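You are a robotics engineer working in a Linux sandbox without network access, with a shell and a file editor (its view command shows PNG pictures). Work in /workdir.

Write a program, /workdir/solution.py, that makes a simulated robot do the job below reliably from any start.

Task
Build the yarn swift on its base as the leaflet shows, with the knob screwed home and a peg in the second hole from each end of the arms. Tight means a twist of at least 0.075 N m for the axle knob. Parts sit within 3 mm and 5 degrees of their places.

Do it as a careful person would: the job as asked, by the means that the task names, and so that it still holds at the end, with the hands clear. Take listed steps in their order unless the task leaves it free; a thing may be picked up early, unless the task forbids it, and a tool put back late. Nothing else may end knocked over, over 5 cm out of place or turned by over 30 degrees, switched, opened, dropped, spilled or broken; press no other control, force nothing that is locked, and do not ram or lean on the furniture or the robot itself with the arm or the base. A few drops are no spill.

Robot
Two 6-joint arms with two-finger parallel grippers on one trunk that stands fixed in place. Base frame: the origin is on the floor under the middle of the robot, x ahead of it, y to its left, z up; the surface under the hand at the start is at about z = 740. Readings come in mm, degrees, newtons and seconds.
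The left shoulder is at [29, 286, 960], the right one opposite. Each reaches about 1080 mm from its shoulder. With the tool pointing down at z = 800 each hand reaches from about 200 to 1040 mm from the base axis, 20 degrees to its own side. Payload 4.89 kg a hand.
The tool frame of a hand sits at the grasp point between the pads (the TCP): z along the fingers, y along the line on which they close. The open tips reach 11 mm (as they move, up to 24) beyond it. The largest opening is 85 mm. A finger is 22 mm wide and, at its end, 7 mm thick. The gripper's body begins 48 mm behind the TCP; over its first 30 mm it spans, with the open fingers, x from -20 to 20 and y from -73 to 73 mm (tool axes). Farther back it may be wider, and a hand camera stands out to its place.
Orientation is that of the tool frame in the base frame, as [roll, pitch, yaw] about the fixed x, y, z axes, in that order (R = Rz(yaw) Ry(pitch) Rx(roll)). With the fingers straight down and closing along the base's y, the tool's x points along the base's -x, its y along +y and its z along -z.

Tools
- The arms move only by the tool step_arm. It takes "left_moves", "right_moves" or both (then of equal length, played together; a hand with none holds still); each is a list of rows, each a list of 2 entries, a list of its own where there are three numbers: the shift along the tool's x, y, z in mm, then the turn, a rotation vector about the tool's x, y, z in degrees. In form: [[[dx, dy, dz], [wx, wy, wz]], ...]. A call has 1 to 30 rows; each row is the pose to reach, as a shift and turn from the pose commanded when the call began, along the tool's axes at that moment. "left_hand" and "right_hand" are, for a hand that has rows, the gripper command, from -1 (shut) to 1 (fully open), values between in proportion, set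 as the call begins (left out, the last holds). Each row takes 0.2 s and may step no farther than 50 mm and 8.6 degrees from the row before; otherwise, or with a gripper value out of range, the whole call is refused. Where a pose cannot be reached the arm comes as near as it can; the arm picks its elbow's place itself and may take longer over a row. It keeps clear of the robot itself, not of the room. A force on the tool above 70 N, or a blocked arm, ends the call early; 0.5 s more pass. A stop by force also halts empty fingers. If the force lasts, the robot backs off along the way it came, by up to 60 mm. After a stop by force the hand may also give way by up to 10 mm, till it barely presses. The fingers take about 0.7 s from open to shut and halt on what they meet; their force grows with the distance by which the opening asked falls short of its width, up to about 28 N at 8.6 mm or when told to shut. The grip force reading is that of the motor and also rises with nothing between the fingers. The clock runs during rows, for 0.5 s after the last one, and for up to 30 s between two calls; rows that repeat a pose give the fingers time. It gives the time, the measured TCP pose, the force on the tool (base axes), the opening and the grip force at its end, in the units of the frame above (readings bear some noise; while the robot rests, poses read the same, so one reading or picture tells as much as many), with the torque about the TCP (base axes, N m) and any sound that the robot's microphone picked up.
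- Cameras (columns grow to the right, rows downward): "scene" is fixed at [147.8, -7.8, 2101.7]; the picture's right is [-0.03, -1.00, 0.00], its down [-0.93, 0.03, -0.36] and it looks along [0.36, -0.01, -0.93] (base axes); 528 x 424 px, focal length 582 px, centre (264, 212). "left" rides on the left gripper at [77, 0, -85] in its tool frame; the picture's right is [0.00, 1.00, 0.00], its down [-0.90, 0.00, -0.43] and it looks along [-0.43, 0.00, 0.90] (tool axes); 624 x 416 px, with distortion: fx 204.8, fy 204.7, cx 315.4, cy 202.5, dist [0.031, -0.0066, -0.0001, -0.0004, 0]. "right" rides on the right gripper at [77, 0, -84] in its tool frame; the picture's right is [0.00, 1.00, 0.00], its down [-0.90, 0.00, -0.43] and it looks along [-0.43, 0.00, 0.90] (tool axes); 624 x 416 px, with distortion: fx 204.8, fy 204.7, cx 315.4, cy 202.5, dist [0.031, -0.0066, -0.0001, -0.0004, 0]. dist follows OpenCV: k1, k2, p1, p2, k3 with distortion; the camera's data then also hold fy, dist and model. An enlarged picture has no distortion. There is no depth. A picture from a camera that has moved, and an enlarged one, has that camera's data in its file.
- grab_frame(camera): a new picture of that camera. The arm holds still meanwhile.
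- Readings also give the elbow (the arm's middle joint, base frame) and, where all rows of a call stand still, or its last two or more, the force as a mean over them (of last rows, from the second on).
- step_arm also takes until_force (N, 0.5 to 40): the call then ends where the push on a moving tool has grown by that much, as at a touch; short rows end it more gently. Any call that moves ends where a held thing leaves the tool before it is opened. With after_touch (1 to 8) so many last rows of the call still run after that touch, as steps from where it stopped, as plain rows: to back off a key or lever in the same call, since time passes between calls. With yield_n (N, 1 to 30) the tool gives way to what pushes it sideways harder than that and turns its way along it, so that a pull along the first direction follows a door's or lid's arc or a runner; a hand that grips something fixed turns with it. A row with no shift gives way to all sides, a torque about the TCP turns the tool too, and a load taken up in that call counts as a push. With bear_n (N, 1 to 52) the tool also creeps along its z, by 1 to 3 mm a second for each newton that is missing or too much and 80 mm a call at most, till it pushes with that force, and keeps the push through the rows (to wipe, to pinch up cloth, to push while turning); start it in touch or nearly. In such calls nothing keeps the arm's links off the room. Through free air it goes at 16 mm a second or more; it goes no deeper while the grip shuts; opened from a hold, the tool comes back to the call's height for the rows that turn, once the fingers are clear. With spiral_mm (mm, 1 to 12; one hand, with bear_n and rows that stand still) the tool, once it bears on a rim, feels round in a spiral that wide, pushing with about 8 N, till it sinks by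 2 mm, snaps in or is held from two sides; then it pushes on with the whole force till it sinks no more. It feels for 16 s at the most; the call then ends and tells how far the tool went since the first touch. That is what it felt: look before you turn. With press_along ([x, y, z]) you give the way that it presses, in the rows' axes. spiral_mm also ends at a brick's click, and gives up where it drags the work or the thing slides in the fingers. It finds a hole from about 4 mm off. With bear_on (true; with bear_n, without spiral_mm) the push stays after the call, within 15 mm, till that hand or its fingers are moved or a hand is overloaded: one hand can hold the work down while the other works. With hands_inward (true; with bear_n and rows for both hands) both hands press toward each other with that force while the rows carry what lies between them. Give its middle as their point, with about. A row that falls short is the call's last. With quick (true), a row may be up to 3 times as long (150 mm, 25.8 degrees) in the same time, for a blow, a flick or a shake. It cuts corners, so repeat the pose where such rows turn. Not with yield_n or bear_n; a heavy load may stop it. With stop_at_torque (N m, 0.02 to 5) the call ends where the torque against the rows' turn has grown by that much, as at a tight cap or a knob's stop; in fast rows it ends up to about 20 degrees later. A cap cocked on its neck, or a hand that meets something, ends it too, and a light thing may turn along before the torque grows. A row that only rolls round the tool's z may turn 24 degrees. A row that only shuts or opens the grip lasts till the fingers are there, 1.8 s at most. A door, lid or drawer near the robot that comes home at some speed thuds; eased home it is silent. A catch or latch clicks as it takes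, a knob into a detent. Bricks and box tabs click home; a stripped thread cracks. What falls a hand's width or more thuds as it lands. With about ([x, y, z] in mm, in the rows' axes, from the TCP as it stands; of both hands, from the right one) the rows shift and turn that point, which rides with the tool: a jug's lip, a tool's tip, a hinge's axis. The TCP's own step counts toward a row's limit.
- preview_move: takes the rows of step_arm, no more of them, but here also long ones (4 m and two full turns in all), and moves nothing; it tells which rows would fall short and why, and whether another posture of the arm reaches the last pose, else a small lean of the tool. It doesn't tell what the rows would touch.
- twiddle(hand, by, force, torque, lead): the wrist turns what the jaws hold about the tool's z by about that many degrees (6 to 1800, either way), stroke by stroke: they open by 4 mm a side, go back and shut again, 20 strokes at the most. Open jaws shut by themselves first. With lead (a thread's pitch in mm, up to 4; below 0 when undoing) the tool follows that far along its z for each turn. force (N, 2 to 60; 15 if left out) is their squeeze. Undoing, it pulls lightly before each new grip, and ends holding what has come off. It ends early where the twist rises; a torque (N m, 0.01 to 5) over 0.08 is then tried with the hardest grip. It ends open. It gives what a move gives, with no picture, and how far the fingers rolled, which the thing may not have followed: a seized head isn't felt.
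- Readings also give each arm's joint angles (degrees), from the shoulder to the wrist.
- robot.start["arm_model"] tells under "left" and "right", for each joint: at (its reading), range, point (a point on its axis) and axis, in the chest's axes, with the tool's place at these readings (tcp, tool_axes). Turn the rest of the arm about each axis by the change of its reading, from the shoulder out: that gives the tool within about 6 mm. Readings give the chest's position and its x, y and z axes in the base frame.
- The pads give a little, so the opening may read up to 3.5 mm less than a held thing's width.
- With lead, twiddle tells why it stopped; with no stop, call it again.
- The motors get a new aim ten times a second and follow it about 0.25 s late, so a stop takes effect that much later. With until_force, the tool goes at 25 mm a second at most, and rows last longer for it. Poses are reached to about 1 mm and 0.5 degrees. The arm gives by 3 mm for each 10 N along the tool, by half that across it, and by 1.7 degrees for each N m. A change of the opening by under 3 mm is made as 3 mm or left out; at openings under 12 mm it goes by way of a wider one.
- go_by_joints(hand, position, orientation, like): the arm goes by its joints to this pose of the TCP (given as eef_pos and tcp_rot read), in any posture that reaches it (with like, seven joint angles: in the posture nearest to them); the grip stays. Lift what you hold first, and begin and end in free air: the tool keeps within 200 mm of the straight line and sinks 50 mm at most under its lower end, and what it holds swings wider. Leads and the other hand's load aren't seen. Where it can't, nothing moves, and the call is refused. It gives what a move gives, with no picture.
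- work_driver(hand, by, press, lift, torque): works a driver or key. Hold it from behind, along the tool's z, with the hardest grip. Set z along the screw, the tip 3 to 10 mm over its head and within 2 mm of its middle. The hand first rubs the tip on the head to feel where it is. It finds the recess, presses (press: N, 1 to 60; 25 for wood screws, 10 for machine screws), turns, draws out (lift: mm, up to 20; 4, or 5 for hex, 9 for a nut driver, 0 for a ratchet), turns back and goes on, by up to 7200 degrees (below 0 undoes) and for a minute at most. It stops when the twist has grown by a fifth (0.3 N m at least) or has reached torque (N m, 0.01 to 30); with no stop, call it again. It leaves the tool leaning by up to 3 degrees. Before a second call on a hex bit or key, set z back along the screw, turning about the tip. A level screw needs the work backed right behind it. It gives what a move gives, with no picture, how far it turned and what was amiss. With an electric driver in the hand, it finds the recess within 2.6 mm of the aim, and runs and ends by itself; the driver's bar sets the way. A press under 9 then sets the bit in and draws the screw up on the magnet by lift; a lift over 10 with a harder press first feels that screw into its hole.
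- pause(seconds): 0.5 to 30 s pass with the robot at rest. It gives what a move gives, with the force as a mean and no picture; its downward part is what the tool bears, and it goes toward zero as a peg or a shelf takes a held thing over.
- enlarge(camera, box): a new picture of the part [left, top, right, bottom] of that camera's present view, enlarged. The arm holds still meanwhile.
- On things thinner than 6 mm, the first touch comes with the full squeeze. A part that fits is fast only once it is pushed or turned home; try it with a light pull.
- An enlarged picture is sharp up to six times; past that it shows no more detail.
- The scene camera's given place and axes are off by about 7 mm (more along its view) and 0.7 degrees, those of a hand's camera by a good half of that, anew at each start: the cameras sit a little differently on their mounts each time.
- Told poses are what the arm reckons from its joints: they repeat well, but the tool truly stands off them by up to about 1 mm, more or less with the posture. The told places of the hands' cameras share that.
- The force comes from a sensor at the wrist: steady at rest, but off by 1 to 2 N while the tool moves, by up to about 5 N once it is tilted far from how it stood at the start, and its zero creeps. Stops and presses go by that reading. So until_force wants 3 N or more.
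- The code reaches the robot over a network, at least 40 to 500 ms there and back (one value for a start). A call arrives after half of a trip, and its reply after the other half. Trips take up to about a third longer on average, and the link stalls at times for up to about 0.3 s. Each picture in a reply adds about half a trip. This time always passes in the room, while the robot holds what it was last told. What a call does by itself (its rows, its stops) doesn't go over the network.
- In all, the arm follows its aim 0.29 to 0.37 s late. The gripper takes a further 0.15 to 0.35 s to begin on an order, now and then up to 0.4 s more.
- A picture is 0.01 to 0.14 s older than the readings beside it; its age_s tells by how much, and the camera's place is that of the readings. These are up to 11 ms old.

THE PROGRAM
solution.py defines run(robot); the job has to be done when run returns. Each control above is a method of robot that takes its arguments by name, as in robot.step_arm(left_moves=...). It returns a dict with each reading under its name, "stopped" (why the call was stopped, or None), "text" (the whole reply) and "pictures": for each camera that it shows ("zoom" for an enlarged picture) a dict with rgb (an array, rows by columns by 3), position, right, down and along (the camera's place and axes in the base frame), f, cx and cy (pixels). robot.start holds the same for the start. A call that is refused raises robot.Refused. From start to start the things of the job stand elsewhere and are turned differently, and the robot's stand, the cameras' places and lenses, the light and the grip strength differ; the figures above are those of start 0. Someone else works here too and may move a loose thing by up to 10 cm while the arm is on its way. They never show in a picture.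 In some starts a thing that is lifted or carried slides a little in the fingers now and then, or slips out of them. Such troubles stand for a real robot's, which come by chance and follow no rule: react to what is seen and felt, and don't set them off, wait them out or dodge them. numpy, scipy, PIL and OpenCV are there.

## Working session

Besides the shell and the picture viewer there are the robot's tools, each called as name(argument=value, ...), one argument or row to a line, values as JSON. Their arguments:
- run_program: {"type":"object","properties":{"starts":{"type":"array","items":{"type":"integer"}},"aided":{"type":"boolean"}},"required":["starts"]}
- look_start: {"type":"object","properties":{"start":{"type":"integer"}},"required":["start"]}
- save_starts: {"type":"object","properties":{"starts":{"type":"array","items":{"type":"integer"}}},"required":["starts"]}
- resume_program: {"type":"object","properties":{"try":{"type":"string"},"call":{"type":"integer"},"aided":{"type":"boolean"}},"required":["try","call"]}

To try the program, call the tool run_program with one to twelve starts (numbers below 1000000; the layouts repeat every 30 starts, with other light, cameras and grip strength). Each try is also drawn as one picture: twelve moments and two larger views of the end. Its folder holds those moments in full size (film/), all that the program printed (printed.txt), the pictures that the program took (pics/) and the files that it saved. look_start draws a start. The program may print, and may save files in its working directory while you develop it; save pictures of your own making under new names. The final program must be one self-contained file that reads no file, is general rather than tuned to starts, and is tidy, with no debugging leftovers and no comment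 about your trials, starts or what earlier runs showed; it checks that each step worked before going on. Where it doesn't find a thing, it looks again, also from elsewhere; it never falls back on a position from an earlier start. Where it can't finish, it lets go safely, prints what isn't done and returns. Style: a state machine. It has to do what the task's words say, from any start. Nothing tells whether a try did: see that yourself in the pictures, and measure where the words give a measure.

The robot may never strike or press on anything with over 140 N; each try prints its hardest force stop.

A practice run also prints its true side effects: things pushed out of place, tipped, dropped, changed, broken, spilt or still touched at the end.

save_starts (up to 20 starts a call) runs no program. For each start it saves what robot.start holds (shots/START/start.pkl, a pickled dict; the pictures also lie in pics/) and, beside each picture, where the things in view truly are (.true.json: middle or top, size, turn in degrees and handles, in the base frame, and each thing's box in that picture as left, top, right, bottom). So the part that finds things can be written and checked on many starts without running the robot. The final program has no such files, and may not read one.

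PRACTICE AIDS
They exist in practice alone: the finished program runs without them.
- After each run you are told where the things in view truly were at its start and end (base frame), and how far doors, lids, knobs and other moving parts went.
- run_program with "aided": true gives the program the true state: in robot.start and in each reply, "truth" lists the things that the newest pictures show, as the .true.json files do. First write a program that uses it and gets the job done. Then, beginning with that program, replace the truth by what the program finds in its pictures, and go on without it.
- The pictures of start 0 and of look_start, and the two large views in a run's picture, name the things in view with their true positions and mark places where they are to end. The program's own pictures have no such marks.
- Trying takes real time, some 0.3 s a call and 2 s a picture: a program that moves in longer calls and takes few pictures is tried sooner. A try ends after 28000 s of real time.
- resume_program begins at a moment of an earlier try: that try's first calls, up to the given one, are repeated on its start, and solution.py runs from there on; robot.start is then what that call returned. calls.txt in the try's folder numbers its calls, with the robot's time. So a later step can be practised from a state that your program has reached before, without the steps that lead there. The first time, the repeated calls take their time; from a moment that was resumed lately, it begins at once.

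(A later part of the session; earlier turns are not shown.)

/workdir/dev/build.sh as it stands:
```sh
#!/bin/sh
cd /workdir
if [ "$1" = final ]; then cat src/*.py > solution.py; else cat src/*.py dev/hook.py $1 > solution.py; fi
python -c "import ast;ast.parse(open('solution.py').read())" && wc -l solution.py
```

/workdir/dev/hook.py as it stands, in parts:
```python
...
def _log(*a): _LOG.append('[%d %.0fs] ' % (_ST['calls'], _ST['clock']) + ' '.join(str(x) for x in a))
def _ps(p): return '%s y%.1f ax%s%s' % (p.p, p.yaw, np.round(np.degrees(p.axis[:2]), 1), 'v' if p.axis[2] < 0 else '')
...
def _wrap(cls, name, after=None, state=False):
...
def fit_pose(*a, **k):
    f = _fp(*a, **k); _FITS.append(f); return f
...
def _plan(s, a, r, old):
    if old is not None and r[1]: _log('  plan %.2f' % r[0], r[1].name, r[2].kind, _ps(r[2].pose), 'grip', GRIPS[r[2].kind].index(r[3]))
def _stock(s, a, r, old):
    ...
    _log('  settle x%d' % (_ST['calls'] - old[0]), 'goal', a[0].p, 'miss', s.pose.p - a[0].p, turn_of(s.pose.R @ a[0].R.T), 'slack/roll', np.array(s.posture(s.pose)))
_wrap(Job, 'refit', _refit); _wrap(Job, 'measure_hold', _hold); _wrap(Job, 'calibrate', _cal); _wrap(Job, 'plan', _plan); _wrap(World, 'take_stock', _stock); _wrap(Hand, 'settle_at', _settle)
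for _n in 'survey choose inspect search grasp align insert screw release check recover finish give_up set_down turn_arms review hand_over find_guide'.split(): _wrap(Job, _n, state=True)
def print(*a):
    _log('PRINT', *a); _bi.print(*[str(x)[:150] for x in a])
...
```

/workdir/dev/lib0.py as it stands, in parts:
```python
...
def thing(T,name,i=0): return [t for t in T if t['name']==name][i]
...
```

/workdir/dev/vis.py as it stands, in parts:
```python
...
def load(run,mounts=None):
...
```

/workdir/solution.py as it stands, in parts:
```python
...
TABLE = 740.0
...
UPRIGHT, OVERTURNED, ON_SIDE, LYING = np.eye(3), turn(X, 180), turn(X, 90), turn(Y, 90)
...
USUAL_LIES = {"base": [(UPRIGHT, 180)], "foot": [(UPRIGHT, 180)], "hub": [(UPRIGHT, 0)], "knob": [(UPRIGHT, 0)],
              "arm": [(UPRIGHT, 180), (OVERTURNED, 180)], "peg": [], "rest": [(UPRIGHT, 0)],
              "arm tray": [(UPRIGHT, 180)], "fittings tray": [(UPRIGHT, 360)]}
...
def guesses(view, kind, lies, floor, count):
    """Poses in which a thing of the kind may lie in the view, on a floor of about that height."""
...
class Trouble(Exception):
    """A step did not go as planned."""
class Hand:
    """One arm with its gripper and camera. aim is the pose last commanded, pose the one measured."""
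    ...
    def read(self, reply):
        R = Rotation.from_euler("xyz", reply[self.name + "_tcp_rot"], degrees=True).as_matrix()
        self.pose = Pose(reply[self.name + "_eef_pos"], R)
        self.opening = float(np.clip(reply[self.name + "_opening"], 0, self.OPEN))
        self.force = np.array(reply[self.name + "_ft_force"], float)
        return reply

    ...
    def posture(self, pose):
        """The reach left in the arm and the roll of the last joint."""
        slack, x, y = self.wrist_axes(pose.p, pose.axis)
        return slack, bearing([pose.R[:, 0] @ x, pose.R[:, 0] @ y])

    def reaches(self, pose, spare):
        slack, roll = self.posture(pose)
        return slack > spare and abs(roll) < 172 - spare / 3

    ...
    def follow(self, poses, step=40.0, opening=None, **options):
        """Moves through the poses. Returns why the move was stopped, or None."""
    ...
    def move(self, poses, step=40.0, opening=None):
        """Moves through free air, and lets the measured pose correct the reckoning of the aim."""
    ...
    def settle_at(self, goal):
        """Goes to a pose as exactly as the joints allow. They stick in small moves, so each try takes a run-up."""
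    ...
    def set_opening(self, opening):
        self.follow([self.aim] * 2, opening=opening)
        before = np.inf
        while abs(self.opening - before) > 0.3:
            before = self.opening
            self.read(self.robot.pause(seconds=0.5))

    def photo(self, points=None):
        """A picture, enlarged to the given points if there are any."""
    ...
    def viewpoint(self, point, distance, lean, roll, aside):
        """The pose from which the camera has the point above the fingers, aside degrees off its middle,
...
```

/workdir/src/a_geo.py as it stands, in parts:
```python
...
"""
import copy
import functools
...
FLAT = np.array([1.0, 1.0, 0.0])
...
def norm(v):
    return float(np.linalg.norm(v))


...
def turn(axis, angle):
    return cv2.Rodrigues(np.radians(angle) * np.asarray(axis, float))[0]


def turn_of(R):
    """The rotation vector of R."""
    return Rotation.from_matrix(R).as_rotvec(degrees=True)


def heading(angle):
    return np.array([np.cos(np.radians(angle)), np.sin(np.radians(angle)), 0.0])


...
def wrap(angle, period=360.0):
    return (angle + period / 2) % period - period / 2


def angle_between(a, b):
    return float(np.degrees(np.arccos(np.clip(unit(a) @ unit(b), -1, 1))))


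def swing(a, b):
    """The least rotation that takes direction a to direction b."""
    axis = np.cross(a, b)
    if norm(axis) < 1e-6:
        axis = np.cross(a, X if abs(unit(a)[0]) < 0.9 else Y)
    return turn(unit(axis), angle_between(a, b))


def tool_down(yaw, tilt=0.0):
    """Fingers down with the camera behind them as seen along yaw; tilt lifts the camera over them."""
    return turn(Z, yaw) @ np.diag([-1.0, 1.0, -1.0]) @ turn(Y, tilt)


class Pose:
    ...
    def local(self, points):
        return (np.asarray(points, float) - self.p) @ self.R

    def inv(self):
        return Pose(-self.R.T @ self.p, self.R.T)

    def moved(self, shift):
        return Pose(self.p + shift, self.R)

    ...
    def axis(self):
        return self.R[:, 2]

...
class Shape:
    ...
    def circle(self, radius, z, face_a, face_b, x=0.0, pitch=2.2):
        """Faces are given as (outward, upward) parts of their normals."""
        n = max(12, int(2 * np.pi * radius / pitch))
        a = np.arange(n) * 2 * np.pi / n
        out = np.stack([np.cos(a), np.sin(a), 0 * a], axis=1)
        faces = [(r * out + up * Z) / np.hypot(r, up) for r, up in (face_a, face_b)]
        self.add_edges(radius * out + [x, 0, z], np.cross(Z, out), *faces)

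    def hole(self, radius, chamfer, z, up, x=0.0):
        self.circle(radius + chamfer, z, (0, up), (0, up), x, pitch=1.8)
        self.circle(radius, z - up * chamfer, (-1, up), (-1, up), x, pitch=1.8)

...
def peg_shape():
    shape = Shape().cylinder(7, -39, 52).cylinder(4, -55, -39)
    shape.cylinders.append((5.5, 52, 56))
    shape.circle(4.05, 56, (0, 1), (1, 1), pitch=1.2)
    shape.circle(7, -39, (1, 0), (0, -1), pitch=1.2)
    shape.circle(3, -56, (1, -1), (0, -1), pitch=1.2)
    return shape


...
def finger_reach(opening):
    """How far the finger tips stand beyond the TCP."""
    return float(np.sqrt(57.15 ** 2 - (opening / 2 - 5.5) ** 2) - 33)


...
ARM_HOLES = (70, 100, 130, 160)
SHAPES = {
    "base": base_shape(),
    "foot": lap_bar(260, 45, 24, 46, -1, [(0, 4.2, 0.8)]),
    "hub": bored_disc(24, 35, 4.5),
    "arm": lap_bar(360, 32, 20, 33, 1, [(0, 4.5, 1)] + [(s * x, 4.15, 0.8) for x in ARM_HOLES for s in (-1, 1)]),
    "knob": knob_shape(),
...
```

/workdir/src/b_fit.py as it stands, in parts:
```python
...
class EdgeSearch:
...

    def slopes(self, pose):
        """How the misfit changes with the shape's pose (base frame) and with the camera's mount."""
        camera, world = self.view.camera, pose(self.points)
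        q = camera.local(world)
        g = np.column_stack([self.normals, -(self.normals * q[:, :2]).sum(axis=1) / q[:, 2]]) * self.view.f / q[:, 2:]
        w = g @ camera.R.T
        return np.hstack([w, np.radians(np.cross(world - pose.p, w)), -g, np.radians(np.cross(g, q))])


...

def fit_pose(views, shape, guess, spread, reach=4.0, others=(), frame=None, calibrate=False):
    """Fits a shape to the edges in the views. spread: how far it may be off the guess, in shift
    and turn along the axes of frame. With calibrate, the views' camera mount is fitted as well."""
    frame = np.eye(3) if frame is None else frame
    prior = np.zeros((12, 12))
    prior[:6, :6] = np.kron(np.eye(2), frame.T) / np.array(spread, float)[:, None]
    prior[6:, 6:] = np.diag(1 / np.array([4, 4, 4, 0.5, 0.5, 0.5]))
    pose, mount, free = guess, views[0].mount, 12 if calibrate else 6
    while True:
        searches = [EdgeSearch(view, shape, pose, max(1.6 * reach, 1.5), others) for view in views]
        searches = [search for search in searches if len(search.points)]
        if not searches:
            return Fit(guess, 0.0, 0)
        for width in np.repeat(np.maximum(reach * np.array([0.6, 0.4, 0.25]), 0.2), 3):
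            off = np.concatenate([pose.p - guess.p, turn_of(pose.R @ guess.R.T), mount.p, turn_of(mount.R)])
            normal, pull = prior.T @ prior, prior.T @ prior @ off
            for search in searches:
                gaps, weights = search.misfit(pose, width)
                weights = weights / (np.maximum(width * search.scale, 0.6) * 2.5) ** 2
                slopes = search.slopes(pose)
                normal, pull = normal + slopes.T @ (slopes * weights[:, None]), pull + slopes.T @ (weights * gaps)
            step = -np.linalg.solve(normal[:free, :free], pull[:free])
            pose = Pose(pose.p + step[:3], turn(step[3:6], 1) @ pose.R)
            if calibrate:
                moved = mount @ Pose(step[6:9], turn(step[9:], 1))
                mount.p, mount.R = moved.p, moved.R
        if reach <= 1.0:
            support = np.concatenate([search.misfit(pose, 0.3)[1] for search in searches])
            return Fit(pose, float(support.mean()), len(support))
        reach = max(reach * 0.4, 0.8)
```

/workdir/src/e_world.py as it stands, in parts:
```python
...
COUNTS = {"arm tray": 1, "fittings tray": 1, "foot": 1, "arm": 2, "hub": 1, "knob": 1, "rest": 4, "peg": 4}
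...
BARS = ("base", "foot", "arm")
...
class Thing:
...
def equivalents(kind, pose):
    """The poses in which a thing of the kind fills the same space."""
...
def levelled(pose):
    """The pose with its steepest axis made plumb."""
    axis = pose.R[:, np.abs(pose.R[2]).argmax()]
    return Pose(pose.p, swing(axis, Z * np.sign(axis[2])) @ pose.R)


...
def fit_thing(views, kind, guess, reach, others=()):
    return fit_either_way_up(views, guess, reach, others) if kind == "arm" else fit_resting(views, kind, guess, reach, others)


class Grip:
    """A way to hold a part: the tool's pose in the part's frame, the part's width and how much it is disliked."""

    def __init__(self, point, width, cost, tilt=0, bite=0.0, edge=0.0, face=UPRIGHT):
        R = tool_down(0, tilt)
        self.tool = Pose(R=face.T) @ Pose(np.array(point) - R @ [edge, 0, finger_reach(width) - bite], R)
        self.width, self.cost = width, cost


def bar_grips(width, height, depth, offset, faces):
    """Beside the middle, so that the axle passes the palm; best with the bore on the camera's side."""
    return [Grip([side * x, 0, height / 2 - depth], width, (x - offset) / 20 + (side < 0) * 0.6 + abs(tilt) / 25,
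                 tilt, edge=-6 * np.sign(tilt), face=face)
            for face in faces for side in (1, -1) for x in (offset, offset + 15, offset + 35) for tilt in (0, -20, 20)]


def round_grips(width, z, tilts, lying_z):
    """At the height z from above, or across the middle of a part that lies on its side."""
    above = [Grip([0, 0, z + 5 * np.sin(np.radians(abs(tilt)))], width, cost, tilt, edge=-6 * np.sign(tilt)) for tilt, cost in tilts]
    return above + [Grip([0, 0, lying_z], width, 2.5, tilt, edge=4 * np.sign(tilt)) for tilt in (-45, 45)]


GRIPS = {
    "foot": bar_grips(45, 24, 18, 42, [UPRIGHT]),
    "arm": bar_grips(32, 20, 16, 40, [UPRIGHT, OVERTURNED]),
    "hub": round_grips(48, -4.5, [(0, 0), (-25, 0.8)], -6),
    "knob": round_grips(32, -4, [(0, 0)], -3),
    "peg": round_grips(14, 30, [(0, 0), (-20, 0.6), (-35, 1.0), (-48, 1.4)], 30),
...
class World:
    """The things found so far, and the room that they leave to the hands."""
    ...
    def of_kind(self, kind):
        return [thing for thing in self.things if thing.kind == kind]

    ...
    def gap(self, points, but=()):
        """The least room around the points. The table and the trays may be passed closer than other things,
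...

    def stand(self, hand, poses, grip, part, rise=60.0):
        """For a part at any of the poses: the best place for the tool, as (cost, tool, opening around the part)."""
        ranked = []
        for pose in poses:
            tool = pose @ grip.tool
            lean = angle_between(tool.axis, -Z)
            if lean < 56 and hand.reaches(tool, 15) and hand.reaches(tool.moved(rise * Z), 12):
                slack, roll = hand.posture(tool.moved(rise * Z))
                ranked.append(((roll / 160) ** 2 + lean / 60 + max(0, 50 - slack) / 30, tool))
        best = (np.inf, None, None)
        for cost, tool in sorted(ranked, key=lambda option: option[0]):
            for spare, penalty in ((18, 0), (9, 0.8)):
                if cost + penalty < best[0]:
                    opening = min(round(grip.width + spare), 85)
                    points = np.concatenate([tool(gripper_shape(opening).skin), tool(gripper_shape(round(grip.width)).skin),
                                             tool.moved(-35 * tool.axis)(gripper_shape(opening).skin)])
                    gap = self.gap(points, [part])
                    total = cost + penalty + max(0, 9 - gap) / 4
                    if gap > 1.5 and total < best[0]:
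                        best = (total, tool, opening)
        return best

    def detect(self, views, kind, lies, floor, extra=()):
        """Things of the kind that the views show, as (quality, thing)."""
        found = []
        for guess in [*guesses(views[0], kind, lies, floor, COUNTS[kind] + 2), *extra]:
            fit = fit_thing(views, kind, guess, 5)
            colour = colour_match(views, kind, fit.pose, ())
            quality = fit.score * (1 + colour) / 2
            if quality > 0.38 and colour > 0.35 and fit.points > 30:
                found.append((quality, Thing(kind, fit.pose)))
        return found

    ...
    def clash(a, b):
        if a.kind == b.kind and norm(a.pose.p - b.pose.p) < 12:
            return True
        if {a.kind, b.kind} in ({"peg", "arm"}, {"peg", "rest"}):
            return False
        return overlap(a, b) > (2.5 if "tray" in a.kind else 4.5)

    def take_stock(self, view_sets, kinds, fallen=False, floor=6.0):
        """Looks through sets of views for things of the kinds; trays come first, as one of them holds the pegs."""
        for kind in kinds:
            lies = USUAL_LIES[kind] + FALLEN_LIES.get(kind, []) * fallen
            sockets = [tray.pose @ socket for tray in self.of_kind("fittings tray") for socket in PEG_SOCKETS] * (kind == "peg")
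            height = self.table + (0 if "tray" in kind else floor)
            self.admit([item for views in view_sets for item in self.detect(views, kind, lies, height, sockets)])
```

View /tmp/a.png

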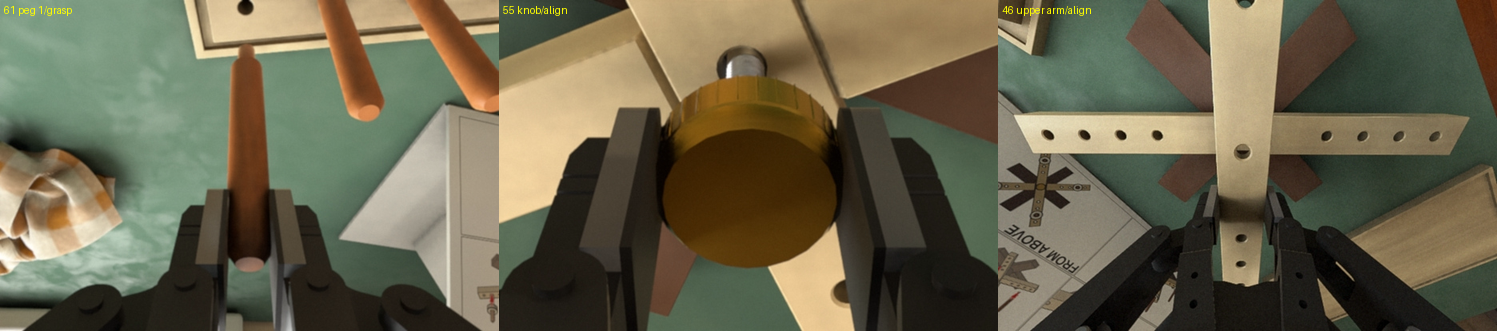

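```bash
cd /workdir && python - <<'E'
s=open('src/a_geo.py').read()
s=s.replace("    shape.circle(3, -56, (1, -1), (0, -1), pitch=1.2)\n","    shape.circle(4, -55, (1, 0), (1, -1), pitch=1.0)\n")
s=s.replace("shape.circle(4.05, 56, (0, 1), (1, 1), pitch=1.2)","shape.circle(4.05, 56, (0, 1), (1, 1), pitch=1.0)")
open('src/a_geo.py','w').write(s)
s=open('src/b_fit.py').read()
s=s.replace('''    def slopes(self, pose):
        """How the misfit changes with the shape's pose (base frame) and with the camera's mount."""''','''    def slopes(self, pose, pivot):
        """How the misfit changes with the shape's shift and turn about the pivot, and with the camera's mount."""''')
s=s.replace("np.cross(world - pose.p, w)","np.cross(world - pose(pivot), w)")
s=s.replace('''others=(), frame=None, calibrate=False):
    """Fits a shape to the edges in the views. spread: how far it may be off the guess, in shift
    and turn along the axes of frame. With calibrate, the views' camera mount is fitted as well."""
    frame = np.eye(3) if frame is None else frame
''','''others=(), frame=None, calibrate=False):
    """Fits a shape to the edges in the views. spread: how far it may be off the guess, in shift and turn
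    about the origin and axes of frame. With calibrate, the views' camera mount is fitted as well."""
    frame = frame or Pose(guess.p)
    pivot = guess.local(frame.p)
''').replace("np.kron(np.eye(2), frame.T)","np.kron(np.eye(2), frame.R.T)")
s=s.replace("off = np.concatenate([pose.p - guess.p,","off = np.concatenate([pose(pivot) - frame.p,").replace("search.slopes(pose)","search.slopes(pose, pivot)")
s=s.replace("            pose = Pose(pose.p + step[:3], turn(step[3:6], 1) @ pose.R)\n","            pose = Pose(pose(pivot) + step[:3], turn(step[3:6], 1) @ pose.R) @ Pose(-pivot)\n")
open('src/b_fit.py','w').write(s)

s=open('src/e_world.py').read()
s=s.replace('''    def __init__(self, point, width, cost, tilt=0, bite=0.0, edge=0.0, face=UPRIGHT):
        R = tool_down(0, tilt)
        self.tool = Pose(R=face.T) @ Pose(np.array(point) - R @ [edge, 0, finger_reach(width) - bite], R)
        self.width, self.cost = width, cost
''','''    def __init__(self, tool, width, cost=0.0):
        self.tool, self.width, self.cost = tool, width, cost


def tip_grip(point, width, cost, tilt, edge, face=UPRIGHT):
    """The grip that has the point between the finger tips, by edge off their middle."""
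    R = tool_down(0, tilt)
    return Grip(Pose(R=face.T) @ Pose(np.array(point) - R @ [edge, 0, finger_reach(width)], R), width, cost)
''')
s=s.replace('''    return [Grip([side * x, 0, height / 2 - depth], width, (x - offset) / 20 + (side < 0) * 0.6 + abs(tilt) / 25,
                 tilt, edge=-6 * np.sign(tilt), face=face)''','''    return [tip_grip([side * x, 0, height / 2 - depth + abs(tilt) / 12], width,
                     (x - offset) / 20 + (side < 0) * 0.6 + abs(tilt) / 25, tilt, -6 * np.sign(tilt), face)''')
s=s.replace('''    above = [Grip([0, 0, z + 5 * np.sin(np.radians(abs(tilt)))], width, cost, tilt, edge=-6 * np.sign(tilt)) for tilt, cost in tilts]
    return above + [Grip([0, 0, lying_z], width, 2.5, tilt, edge=4 * np.sign(tilt)) for tilt in (-45, 45)]
''','''    above = [tip_grip([0, 0, z + abs(tilt) / 12], width, cost, tilt, -6 * np.sign(tilt)) for tilt, cost in tilts]
    return above + [tip_grip([0, 0, lying_z], width, 3, tilt, 4 * np.sign(tilt)) for tilt in (-45, 45, -135, 135)]
''')
s=s.replace('''    def stand(self, hand, poses, grip, part, rise=60.0):
        """For a part at any of the poses: the best place for the tool, as (cost, tool, opening around the part)."""''','''    def stand(self, hand, poses, grip, part, rise=60.0, margin=14.0):
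        """For a part at any of the poses: the best place for the tool, as (cost, tool, opening around the part).
        The arm must reach it, and the place that much higher, with a margin."""''')
s=s.replace("if lean < 56 and hand.reaches(tool, 15) and hand.reaches(tool.moved(rise * Z), 12):","if lean < 66 - 0.7 * margin and hand.reaches(tool, margin) and hand.reaches(tool.moved(rise * Z), margin):")
s=s.replace("if gap > 1.5 and total","if gap > margin / 9 and total")
s=s.replace('''    def detect(''','''    def free_spots(self, part, lie, near):
        """Poses in which the part could be laid down between the trays' far ends, nearest first."""
        corners = np.concatenate([thing.skin for thing in self.things if thing.kind in ("base", "arm tray", "fittings tray")])
        low, high = corners.min(axis=0), corners.max(axis=0)
        height = self.table + 8 - (part.shape.skin @ lie.T)[:, 2].min()
        places = [np.array([x, y, height]) for x in np.arange(low[0], high[0], 30) for y in np.arange(low[1], high[1], 30)]
        for place in sorted(places, key=lambda place: norm(place - near)):
            for yaw in (0,) if lie is UPRIGHT and part.kind not in BARS else (0, 90, 180, 270):
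                pose = Pose(place, turn(Z, yaw) @ lie)
                points = pose(part.shape.skin) + 10 * Z
                if (points.min(axis=0) > low)[:2].all() and self.gap(points, [part]) > 27:
                    yield pose

    def detect(''')
s=s.replace('''        if {a.kind, b.kind} in ({"peg", "arm"}, {"peg", "rest"}):
            return False
''','''        if {a.kind, b.kind} in ({"peg", "arm"}, {"peg", "rest"}) or (b.kind == "base" and norm((a.pose.p - b.pose.p)[:2]) < 4):
            return a.kind == "foot" and abs(wrap(a.pose.yaw - b.pose.yaw, 180)) < 20 and a.pose.p[2] < b.pose.p[2] + 12
''')
open('src/e_world.py','w').write(s)
E
cat > src/f_job.py <<'E'


# ---------------------------------------------------------------- the job

STEPS = ([("cross foot", "foot"), ("hub", "hub"), ("lower arm", "arm"), ("upper arm", "arm"), ("knob", "knob")]
         + [(f"peg {n}", "peg") for n in range(1, 5)] + [(f"yarn rest {n}", "rest") for n in range(1, 5)])
FOOT, HUB, LOWER_ARM, UPPER_ARM, KNOB, FIRST_PEG, FIRST_REST, DONE = 0, 1, 2, 3, 4, 5, 9, 13
ARM_ANGLE = 45.0
PEG_HOLE = ARM_HOLES[-2]
KNOB_TWIST, KNOB_PITCH, KNOB_TRAVEL = 0.12, 1.25, 9.0
SEEN = 0.42
GUIDE_SPREAD = {"base": [3, 3, 1.5, 0.2, 0.2, 2], "arm": [3, 3, 1.5, 0.7, 0.7, 2], "peg": [3, 3, 1, 1.5, 1.5, 1]}


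class Job:
    """The state machine. Each state is a method that returns the next one."""

    def __init__(self, robot):
        self.robot = robot
        self.hands = [Hand(robot, "left"), Hand(robot, "right")]
        self.hand = self.hands[0]
        self.world = World()
        self.base = self.part = self.grip = self.tool = None
        self.built, self.holes = {}, []
        self.surveyed = self.relay = False
        self.rounds = collections.Counter()

    def run(self):
        state = self.survey
        while state:
            self.rounds[self.step, state.__name__] += 1
            if self.rounds[self.step, state.__name__] > 14 and state != self.give_up:
                state = self.give_up
            try:
                state = state()
            except (Trouble, self.robot.Refused) as trouble:
                print(f"{self.step_name}: {trouble}")
                state = self.recover if state != self.give_up else None

    @property
    def step(self):
        return next(step for step in range(DONE + 1) if step not in self.built)

    @property
    def step_name(self):
        return STEPS[self.step][0] if self.step < DONE else "last look"

    # ------------------------------------------------------------ moving and looking

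    def use(self, hand):
        if hand is not self.hand:
            self.travel(self.hand.home)
            self.hand = hand

    def nearest_hand(self, point):
        return min(self.hands, key=lambda hand: norm(point - hand.shoulder))

    def travel(self, goal, opening=None):
        """Takes the working hand to the goal, as high over the things on the way as is needed."""
        hand, start = self.hand, self.hand.aim
        best = (-np.inf, None)
        for height in np.arange(min(start.p[2], goal.p[2], 1139), 1140, 15):
            way = hand.way(*(pose.moved(max(height - pose.p[2], 0) * Z) for pose in (start, goal)))
            if best[1] and any(hand.posture(pose)[0] < 2 for pose in way):
                break
            room = min(self.world.room(hand, pose) for pose in way)
            if room > best[0]:
                best = (room, way)
            if room > 14:
                break
        if best[0] < 2:
            raise Trouble("there is no free way for the hand")
        way = best[1]
        rise = [way[0]] * 2 if way[0].p[2] > start.p[2] + 1 else []
        sink = [way[-1]] * 2 if way[-1].p[2] > goal.p[2] + 1 else []
        hand.move([*rise, *way[1:-1], *sink, goal], opening=opening)

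    def view_from(self, point, distance, asides=(-16, 16), rolls=(0, 45, -45, 90, -90, 135, -135), leans=(0, 18, 36)):
        """Poses with a view of the point that the working hand can take."""
        hand = self.hand
        now = hand.posture(hand.aim)[1]
        for farther, lean, roll in itertools.product((0, 50, 110, 180), leans, sorted(rolls, key=lambda r: abs(r - now))):
            poses = [hand.viewpoint(point, distance + farther, lean, roll, aside) for aside in asides]
            if all(hand.reaches(pose, 12) and self.world.room(hand, pose) > 20 for pose in poses):
                return sorted(poses, key=lambda pose: norm(pose.p - hand.aim.p))
        return []

    def look(self, poses, points):
        views = []
        for pose in poses:
            self.travel(pose)
            views.append(self.hand.photo(points))
        if not views:
            raise Trouble("there is no place to look from")
        return views

    def look_at(self, thing):
        skin = thing.skin - thing.pose.p
        return self.look(self.view_from(thing.pose.p, 165 + 0.3 * norm(np.ptp(skin, axis=0))), thing.pose.p + 1.15 * skin)

    def look_around(self, point):
        """Two wide views of the table round a point."""
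        point = point * FLAT + (self.world.table + 20) * Z
        poses = self.view_from(point, 350, (-12, 12), rolls=(0,))
        return self.look(poses, point + np.array([[x, y, 0] for x in (-210, 210) for y in (-210, 210)]))

    def refit(self, thing, views, spread=None, reach=4.0, guesses=()):
        """Measures a thing anew in the views, within a spread if it is known how it rests. Tells whether it is there."""
        riders = self.riders(thing)
        others = self.world.near(thing.pose.p, thing, self.hand.load)
        fits = [fit_thing(views, thing.kind, guess, reach, others) if spread is None else
                fit_pose(views, thing.shape, guess, spread, reach, others) for guess in (thing.pose, *guesses)]
        fit = max(fits, key=lambda fit: fit.score * (fit.points > 20))
        if fit.score < SEEN or fit.points <= 20:
            return False
        middle = fit.pose.p if thing is self.base else self.base.pose.p
        shift = Pose(middle, turn(Z, fit.pose.yaw - thing.pose.yaw)) @ Pose(-self.base.pose.p)
        for rider in riders:
            rider.pose = shift @ rider.pose
        thing.pose = fit.pose
        return True

    def riders(self, thing):
        """The built parts that move when the thing does."""
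        if thing is self.base:
            return list(self.built.values())
        if thing.kind == "arm" and thing in self.built.values():
            return [part for part in self.built.values() if part.kind in ("arm", "peg", "rest") and part is not thing]
        return []

    def find_again(self, thing, views, floor, period):
        """Measures a built bar that may have moved far; of headings that look alike it keeps the nearest."""
        found = [Pose(guess.p, turn(Z, wrap(guess.yaw - thing.pose.yaw, period)) @ levelled(thing.pose).R)
                 for guess in guesses(views[0], thing.kind, [(UPRIGHT, 180)], self.world.table + floor, 3)]
        if thing is not self.base:
            found = [Pose(thing.pose.p, pose.R) for pose in found]
        spread = np.array(GUIDE_SPREAD[thing.kind]) * [2, 2, 1, 1, 1, 1]
        return self.refit(thing, views, spread, 6, found) and self.refit(thing, views, spread)

    def measure_hold(self):
        """Measures where the load sits in the fingers; it may have slid."""
        hand, shape = self.hand, self.hand.load.shape
        near = shape.skin[np.linalg.norm(hand.hold(shape.skin), axis=1) < 125]
        view = hand.photo((hand.pose @ hand.hold)(1.25 * near))
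        view.blockers.pop()
        pads = hand.pose @ Pose((finger_reach(hand.opening) - 10) * Z)
        believed = hand.pose @ hand.hold
        steady = fit_pose([view], shape, believed, [0.4, 1, 0.5, 0.4, 0.4, 0.4], 2.0, frame=pads)
        sideways, spread = (0, -7, 7), [5, 1.5, 5, 1, 8, 1]
        if hand.load.kind == "peg":
            # Its outline hardly tells how far a peg is from the camera, so it keeps its place across the pads.
            pads, sideways, spread = Pose(pads.p, believed.R), (0,), [0.4, 1, 6, 1, 8, 1]
            pads.R = swing(hand.pose.axis, -believed.axis) @ hand.pose.R
        slides = [pads @ Pose([x, 0, z], turn(Y, pitch)) for x in sideways for z in (0, -5, 5, 10) for pitch in (0, -7, 7)]
        slid = max((fit_pose([view], shape, slide @ pads.inv() @ believed, spread, 4.0, frame=slide) for slide in slides),
                   key=lambda fit: fit.score)
        fit = slid if slid.score > steady.score + 0.025 else steady
        if fit.score < SEEN:
            raise Trouble("the part is not seen where it should be in the fingers")
        hand.hold = hand.pose.inv() @ fit.pose

    # ------------------------------------------------------------ where the parts go

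    def seat(self, step):
        """The pose in which the part of a step ends, the thing that guides it there, and how far it slides on that."""
        base = Pose(self.base.pose(70 * Z) - 70 * Z, turn(Z, self.base.pose.yaw))
        if step >= FIRST_REST:
            peg = self.built[step - 4]
            return peg.pose @ Pose(-32 * Z), peg, 95
        if step >= FIRST_PEG:
            arm, x = self.holes[step - FIRST_PEG]
            return Pose(arm.pose(x * X) + 49 * Z), arm, 17
        if step == UPPER_ARM:
            return Pose(base(57 * Z), turn(Z, self.built[LOWER_ARM].pose.yaw + 90) @ OVERTURNED), self.base, 33
        height, yaw, slide = {FOOT: (0, 90, 92), HUB: (29.5, 0, 68), LOWER_ARM: (57, ARM_ANGLE, 33), KNOB: (78, 0, 12)}[step]
        return base @ Pose(height * Z, turn(Z, yaw)), self.base, slide

    def loose(self, kind):
        return [thing for thing in self.world.of_kind(kind) if thing not in self.built.values()]

    def plan(self, hands, parts):
        """The best (hand, part, grip) to take one of the parts straight to the present step's seat, or None."""
        seat, _, slide = self.seat(self.step)
        kind = parts[0].kind
        least, best = np.inf, None
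        for hand, grip in itertools.product(hands, GRIPS[kind][:1] if kind == "knob" else GRIPS[kind]):
            if grip.cost < least:
                put = grip.cost + self.world.stand(hand, equivalents(kind, seat), grip, parts[0], slide + 22)[0]
                for part in parts:
                    cost = put + norm(part.pose.p - hand.shoulder) / 300
                    if cost < least:
                        cost += self.world.stand(hand, equivalents(kind, part.pose), grip, part)[0]
                        if cost < least:
                            least, best = cost, (hand, part, grip)
        return best

    def plan_relay(self, hands, part):
        """A (hand, part, grip) to take a part to a spot from which it is easier to go on, or None."""
        options = [(grip.cost + self.world.stand(hand, equivalents(part.kind, part.pose), grip, part)[0], hand, grip)
                   for hand in hands for grip in GRIPS[part.kind]]
        for cost, hand, grip in sorted(options, key=lambda option: option[0])[:8]:
            if cost < np.inf and self.relay_spot(hand, part, grip, 14):
                return hand, part, grip
        return None

    def relay_spot(self, hand, part, grip, margin):
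        """A pose of the tool that lays the part down where a hand can take it to its seat, or at least on its side."""
        seat, before = self.seat(self.step)[0], part.pose
        upright = [] if part.kind == "peg" else [OVERTURNED if self.step == UPPER_ARM else UPRIGHT]
        near = (seat.p + before.p) / 2
        try:
            for lie in upright + [LYING] * (part.kind in ("peg", "knob")):
                for part.pose in itertools.islice(self.world.free_spots(part, lie, near), 0, 120, 2):
                    tool = self.world.stand(hand, equivalents(part.kind, part.pose), grip, part, margin=margin)[1]
                    if tool and (lie is LYING and part.kind == "knob" or self.plan(self.hands, [part])):
                        return tool
            return None
        finally:
            part.pose = before

    def tool_at_seat(self):
        """Where the tool is when the load, as it is held, is seated; close to the pose chosen before, if there is one."""
        hand = self.hand
        seat, _, slide = self.seat(self.step)
        grip, poses = Grip(hand.hold.inv(), self.grip.width), equivalents(self.part.kind, seat)
        if self.tool is None:
            return self.world.stand(hand, poses, grip, self.part, slide + 20, margin=3)[1]
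        return min((pose @ grip.tool for pose in poses), key=lambda tool: norm(turn_of(tool.R @ self.tool.R.T)))

    # ------------------------------------------------------------ states: taking stock

    def survey(self):
        """Finds the base, calibrates both cameras on it and takes stock of the table on either side."""
        left, right = self.hands
        self.use(left)
        self.hand = right
        self.travel(right.home, Hand.OPEN)
        self.hand = left
        self.find_base()
        view_sets = [self.look_around(self.base.pose.p + 320 * Y)]
        self.use(right)
        if not self.calibrate(self.base):
            raise Trouble("the second camera does not see the base")
        view_sets.append(self.look_around(self.base.pose.p - 320 * Y))
        self.world.take_stock(view_sets, COUNTS)
        self.surveyed = True
        return self.choose

    def find_base(self):
        self.world.things.clear()
        for x, y in ((700, 0), (600, 0), (820, 0), (700, 250), (700, -200)):
            views = self.look(self.view_from(np.array([x, y, TABLE]), 380, (0,), rolls=(0,)), None)
            fits = [fit_pose(views, SHAPES["base"], guess, [8, 8, 8, 1, 1, 4], 6)
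                    for guess in guesses(views[0], "base", USUAL_LIES["base"], TABLE, 3)]
            for fit in sorted(fits, key=lambda fit: -fit.score)[:2]:
                self.base = Thing("base", fit.pose)
                if fit.score > 0.35 and self.calibrate(self.base):
                    self.world.things.append(self.base)
                    self.world.table, self.world.back = self.base.pose.p[2] - 12, self.base.pose.p[0] + 185
                    return
        raise Trouble("the base is not found")

    def calibrate(self, base):
        """Fits the working hand's camera mount, and with it the base, to views from four sides."""
        mount, point = self.hand.mount, base.pose(20 * Z)
        sides = (((-80, -50), (0, 18, 36)), ((0,), (0, 18)), ((0,), (30, 42)), ((80, 50), (0, 18, 36)))
        views = self.look([pose for side in sides for pose in self.view_from(point, 270, (0,), *side)], base.skin)
        for reach in (14, 7):
            fit = fit_pose(views, base.shape, base.pose, [12, 12, 3, 0.3, 0.3, 5], reach, calibrate=True)
            if fit.score > 0.52 and len(views) > 2:
                base.pose = fit.pose
                return True
            mount.p, mount.R = np.zeros(3), np.eye(3)
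        return False

    def remeasure(self):
        """Measures the swift anew from above: the base may have been moved, and the arms turned."""
        if not self.find_again(self.base, views := self.look_around(self.base.pose.p), 0, 90 if self.built else 180):
            raise Trouble("the base is not seen")
        for step in (UPPER_ARM, LOWER_ARM):
            if step in self.built and not self.find_again(self.built[step], views, 59, 90 if UPPER_ARM in self.built else 180):
                raise Trouble(f"the {STEPS[step][0]} is not seen")
        if self.hand.load:
            return self.align
        return self.review if self.step == DONE else self.choose

    def search(self):
        """Looks for a missing part, first where it was last known to be, then all over the table."""
        kind = STEPS[self.step][1]
        known = len(self.loose(kind))
        places = [self.part.pose.p] if self.part and self.part.kind == kind else []
        places += [self.base.pose.p + [x, y, 0] for x in (0, -110) for y in (-320, 0, 320, -520, 520)]
        for place in places:
            self.use(self.nearest_hand(place))
            views = self.look_around(place)
            for floor in (6, 26, 79):
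                self.world.take_stock([views], ["fittings tray"] * (kind == "peg") + [kind], True, floor)
                if len(self.loose(kind)) > known:
                    return self.choose
        return self.choose if known else self.give_up

    # ------------------------------------------------------------ states: fetching a part

    def choose(self):
        """Picks the part and the hand for the next step."""
        if self.step == DONE:
            return self.remeasure
        if self.step >= FIRST_PEG and not self.holes:
            self.holes = sorted(((self.built[n], x) for n in (LOWER_ARM, UPPER_ARM) for x in (-PEG_HOLE, PEG_HOLE)),
                                key=lambda hole: -norm(hole[0].pose(hole[1] * X) - self.hands[1].shoulder))
        parts = self.loose(STEPS[self.step][1])
        if not parts:
            return self.search
        plan = self.plan(self.hands, parts)
        for part in parts:
            if plan is None and not part.inspected:
                plan = (self.nearest_hand(part.pose.p), part, None)
        for part in parts:
            plan = plan or self.plan_relay(self.hands, part)
        if plan is None:
            raise Trouble("no grip takes the part to its place")
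        hand, self.part, self.grip = plan
        self.use(hand)
        return self.inspect

    def inspect(self):
        """Measures the part from close by and settles on the grip."""
        part = self.part
        views = self.look_at(part)
        if not self.refit(part, views):
            self.world.things.remove(part)
            return self.search
        part.inspected = True
        if part.kind == "knob" and norm((part.pose.p - self.base.pose.p)[:2]) < 4:
            return self.reach_knob
        plan = self.plan([self.hand], [part])
        self.relay = plan is None and self.plan(self.hands, self.loose(part.kind)) is None
        if self.relay:
            plan = self.plan_relay([self.hand], part)
        if plan is None:
            return self.choose
        self.grip = plan[2]
        return self.grasp

    def enclose(self, tool, opening):
        """Brings the open fingers round the part, after a last look. Tells whether it was still there."""
        hand, part, before = self.hand, self.part, self.part.pose
        self.travel(tool.moved(-45 * tool.axis), opening)
        if not self.refit(part, [hand.photo(part.skin)], [3, 3, 0.3, 0.3, 0.3, 2], 3.0) or norm(part.pose.p - before.p) > 2.5:
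            return False
        tool = tool.moved((part.pose(before.local(tool.p)) - tool.p) * FLAT)
        if hand.follow([tool.moved(-35 * tool.axis), tool, tool], 5, until_force=7):
            raise Trouble("the fingers met something on the way down")
        return True

    def shut(self, width):
        self.hand.set_opening(0)
        if abs(self.hand.opening - width) > 4:
            raise Trouble(f"the fingers shut to {self.hand.opening:.0f} mm on a part of {width} mm")

    def grasp(self):
        """Takes the part and lifts it."""
        hand, part, grip = self.hand, self.part, self.grip
        _, tool, opening = self.world.stand(hand, equivalents(part.kind, part.pose), grip, part)
        if not self.enclose(tool, opening):
            return self.inspect
        self.shut(grip.width)
        hand.load, hand.hold = part, hand.pose.inv() @ part.pose
        hand.hold.p[1] = 0
        on_guide = norm((part.pose.p - self.seat(self.step)[0].p)[:2]) < 5
        hand.move([hand.aim.moved((self.seat(self.step)[2] + 15 if on_guide else 50) * Z)], 10)
        self.measure_hold()
        return self.set_down if self.relay else self.align

    def set_down(self):
        """Lays the load on a free spot, to take it again."""
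        hand, part = self.hand, self.part
        tool = self.relay_spot(hand, part, Grip(hand.hold.inv(), self.grip.width), 4)
        if tool is None:
            spot = next(self.world.free_spots(part, levelled(hand.pose @ hand.hold).R, hand.pose.p), None)
            if spot is None:
                raise Trouble("there is no room to lay the part down")
            tool = spot @ hand.hold.inv()
        self.travel(tool.moved(25 * Z))
        hand.follow([tool.moved(-16 * Z)], 4, until_force=4)
        part.pose, part.inspected = hand.pose @ hand.hold, False
        self.let_go()
        return self.choose

    def let_go(self):
        hand = self.hand
        hand.load = None
        hand.set_opening(min(max(hand.opening + 16, 30), Hand.OPEN))
        hand.move([hand.aim.moved(-45 * hand.aim.axis)], 15)

    # ------------------------------------------------------------ states: setting a part in

    def align(self):
        """Measures the guide from both sides of the load, then holds the load just over it."""
        hand = self.hand
        self.tool = None
        self.tool = self.tool_at_seat()
        if self.tool is None:
            return self.set_down
        seat, guide, slide = self.seat(self.step)
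        over = self.tool.moved((slide + 20) * Z)
        sides = [[over.moved(side * far * over.R[:, 1] * FLAT) for far in (45, 20)] for side in (-1, 1)]
        sides = [next((pose for pose in poses if hand.reaches(pose, 3) and self.world.room(hand, pose) > 8), over) for poses in sides]
        cover = guide.skin[np.linalg.norm(guide.skin - seat.p, axis=1) < (170 if guide is self.base else 105)]
        views = self.look(sorted(sides, key=lambda pose: norm(pose.p - hand.aim.p)), cover)
        guides = [guide] + [self.built[LOWER_ARM]] if self.step == UPPER_ARM else [guide]
        if not all(self.refit(thing, views, GUIDE_SPREAD[thing.kind]) for thing in guides):
            return self.remeasure
        self.travel(self.tool_at_seat().moved((slide + 15) * Z))
        self.measure_hold()
        self.tool = self.tool_at_seat()
        seat = self.seat(self.step)[0]
        hand.settle_at(self.tool.moved((slide + 4) * seat.axis * np.sign(seat.axis[2])))
        return self.insert

    def insert(self):
        """Lowers the part by touch. Where it catches, it is rubbed to and fro under a light load."""
        hand = self.hand
        seat, _, slide = self.seat(self.step)
        up = seat.axis * np.sign(seat.axis[2])
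        wanted = KNOB_TRAVEL if self.step == KNOB else 0.0
        line = hand.aim.moved(-(hand.pose.p[2] - self.tool.p[2]) * up)
        rubs, lowest = 0, np.inf
        while rubs < 3:
            hand.follow([line.moved((wanted - 6) * up)], 4, until_force=5)
            if hand.opening < self.grip.width - 5:
                raise Trouble("the part has left the fingers")
            short = hand.pose.p[2] - self.tool.p[2]
            if short < wanted + 1.3:
                return self.screw if self.step == KNOB else self.release
            rubs, lowest = 1 if short < lowest - 2 else rubs + 1, min(short, lowest)
            loaded, stroke = line.moved((short - 0.9) * up), 1.0 + 0.6 * rubs
            strokes = [loaded.moved(side * stroke * heading(a + 45 * rubs)) for a in (45, 135) for side in (1, -1, 0)]
            hand.follow([loaded, *strokes, loaded], 1.2)
        if lowest < wanted + 3:
            return self.screw if self.step == KNOB else self.release
        raise Trouble(f"the part catches {lowest:.0f} mm over its seat")

    def reach_knob(self):
        """Brings the fingers round a knob that is already on the axle."""
        self.grip = GRIPS["knob"][0]
        _, tool, opening = self.world.stand(self.hand, equivalents("knob", levelled(self.part.pose)), self.grip, self.part, 45, 3)
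        if tool is None:
            self.use(self.nearest_hand(self.part.pose.p))
            return self.inspect
        return self.screw if self.enclose(tool, opening) else self.inspect

    def screw(self):
        """Turns the knob until it is tight."""
        hand = self.hand
        hand.load, self.part.pose = None, self.seat(KNOB)[0]
        for _ in range(5):
            reply = hand.read(self.robot.twiddle(hand=hand.name, by=1080, force=15, torque=KNOB_TWIST, lead=KNOB_PITCH))
            hand.aim = hand.pose
            if "torque" in (reply["stopped"] or ""):
                return self.release
        raise Trouble("the knob does not get tight")

    def release(self):
        self.part.pose = self.seat(self.step)[0]
        self.let_go()
        return self.check

    def seated(self, step, part, views):
        """Whether the views show the part in the place of the step."""
        if not self.refit(part, views):
            return False
        seat = self.seat(step)[0]
        off, lean = part.pose.p - seat.p, angle_between(part.pose.axis, seat.axis)
        if part.kind in ("hub", "rest"):
            lean = min(lean, 180 - lean)
        skew = abs(wrap(part.pose.yaw - seat.yaw, 180)) if part.kind in BARS else 0
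        return norm(off[:2]) < 6 and abs(off[2]) < 2 and lean < 4 and skew < 10

    def check(self):
        """Looks whether the part sits where it belongs."""
        step = self.step
        if not self.seated(step, self.part, self.look_at(self.part)):
            raise Trouble("the part is not seen in its place")
        self.built[step] = self.part
        return self.remeasure if step == KNOB else self.choose

    # ------------------------------------------------------------ states: the end, and setbacks

    def review(self):
        """Turns the arms as the leaflet shows them if they have drifted, and leaves the swift."""
        if abs(self.arm_drift()) > 2.5 and self.rounds[DONE, "turn_arms"] < 3:
            return self.turn_arms
        self.travel(self.hand.home)
        print("The yarn swift is built.")
        return None

    def arm_drift(self):
        return wrap(self.built[LOWER_ARM].pose.yaw - self.base.pose.yaw - ARM_ANGLE, 180)

    def turn_arms(self):
        """Leads one of the pegs round the axle."""
        hand, grip, axle = self.hand, GRIPS["peg"][0], self.base.pose.p
        arc = [Pose(axle, turn(Z, angle)) @ Pose(-axle) for angle in np.linspace(0, -self.arm_drift(), 3 + int(abs(self.arm_drift()) / 3))]
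        for self.part in sorted(self.world.of_kind("peg"), key=lambda peg: norm(peg.pose.p - hand.shoulder)):
            if self.part in self.built.values() and self.refit(self.part, self.look_at(self.part)):
                _, tool, opening = self.world.stand(hand, equivalents("peg", self.part.pose), grip, self.part)
                if tool and hand.reaches(arc[-1] @ tool.moved(45 * Z), 5) and self.enclose(tool, opening):
                    self.shut(grip.width)
                    hand.follow([shift @ hand.aim for shift in [*arc, arc[-1]]], 4, until_force=8)
                    self.let_go()
                    for part in self.riders(self.built[UPPER_ARM]) + [self.built[UPPER_ARM]]:
                        part.pose = arc[-1] @ part.pose
                    break
        return self.remeasure

    def recover(self):
        """Gets the hand clear and goes back to where the trouble can be seen."""
        hand, part = self.hand, self.part
        hand.read(self.robot.pause(seconds=1.5))
        hand.aim = hand.pose
        if hand.load and hand.opening > self.grip.width - 5:
            seat, _, slide = self.seat(self.step)
            depth = seat.p[2] + slide + 15 - (hand.pose @ hand.hold).p[2]
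            if depth > 0:
                hand.move([hand.aim.moved(depth * Z)], 6)
            return self.align if self.rounds[self.step, "recover"] % 3 else self.set_down
        lost = hand.load
        if lost:
            lost.pose = hand.pose @ hand.hold
        if hand.pose.p[2] < self.world.table + 200:
            self.let_go()
        hand.load = None
        if not self.surveyed:
            return self.survey
        if lost and norm((lost.pose.p - self.seat(self.step)[0].p)[:2]) < 8 and lost.kind != "knob":
            lost.pose = self.seat(self.step)[0]
            return self.check
        if lost:
            self.world.things.remove(lost)
            return self.search
        if part:
            part.inspected = False
        return self.remeasure

    def give_up(self):
        """Lays down what is held and takes the hand away."""
        print("Not done: " + (", ".join(STEPS[step][0] for step in range(DONE) if step not in self.built) or "the last look"))
        if self.hand.load:
            self.set_down()
        self.travel(self.hand.home, Hand.OPEN)
        return None


def run(robot):
    Job(robot).run()
E
sed -i 's/^import copy/import collections/' src/a_geo.py
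python - <<'E'
s=open('/workdir/dev/hook.py').read()
s=s.replace("    if old is not None and r[1]: _log('  plan %.2f' % r[0], r[1].name, r[2].kind, _ps(r[2].pose), 'grip', GRIPS[r[2].kind].index(r[3]))","    if old is not None and r and _ST['state'] == 'inspect': _log('  plan', r[0].name, r[1].kind, _ps(r[1].pose), 'grip', GRIPS[r[1].kind].index(r[2]))")
s=s.replace("hand_over find_guide","hand_over remeasure reach_knob").replace("_wrap(Job, 'plan', _plan);","_wrap(Job, 'plan', _plan); _wrap(Job, 'plan_relay', _plan);")
open('/workdir/dev/hook.py','w').write(s)
E
dev/build.sh; python -m pyflakes solution.py 2>&1 | head
```

```text
1533 solution.py
python3.13: No module named pyflakes
```

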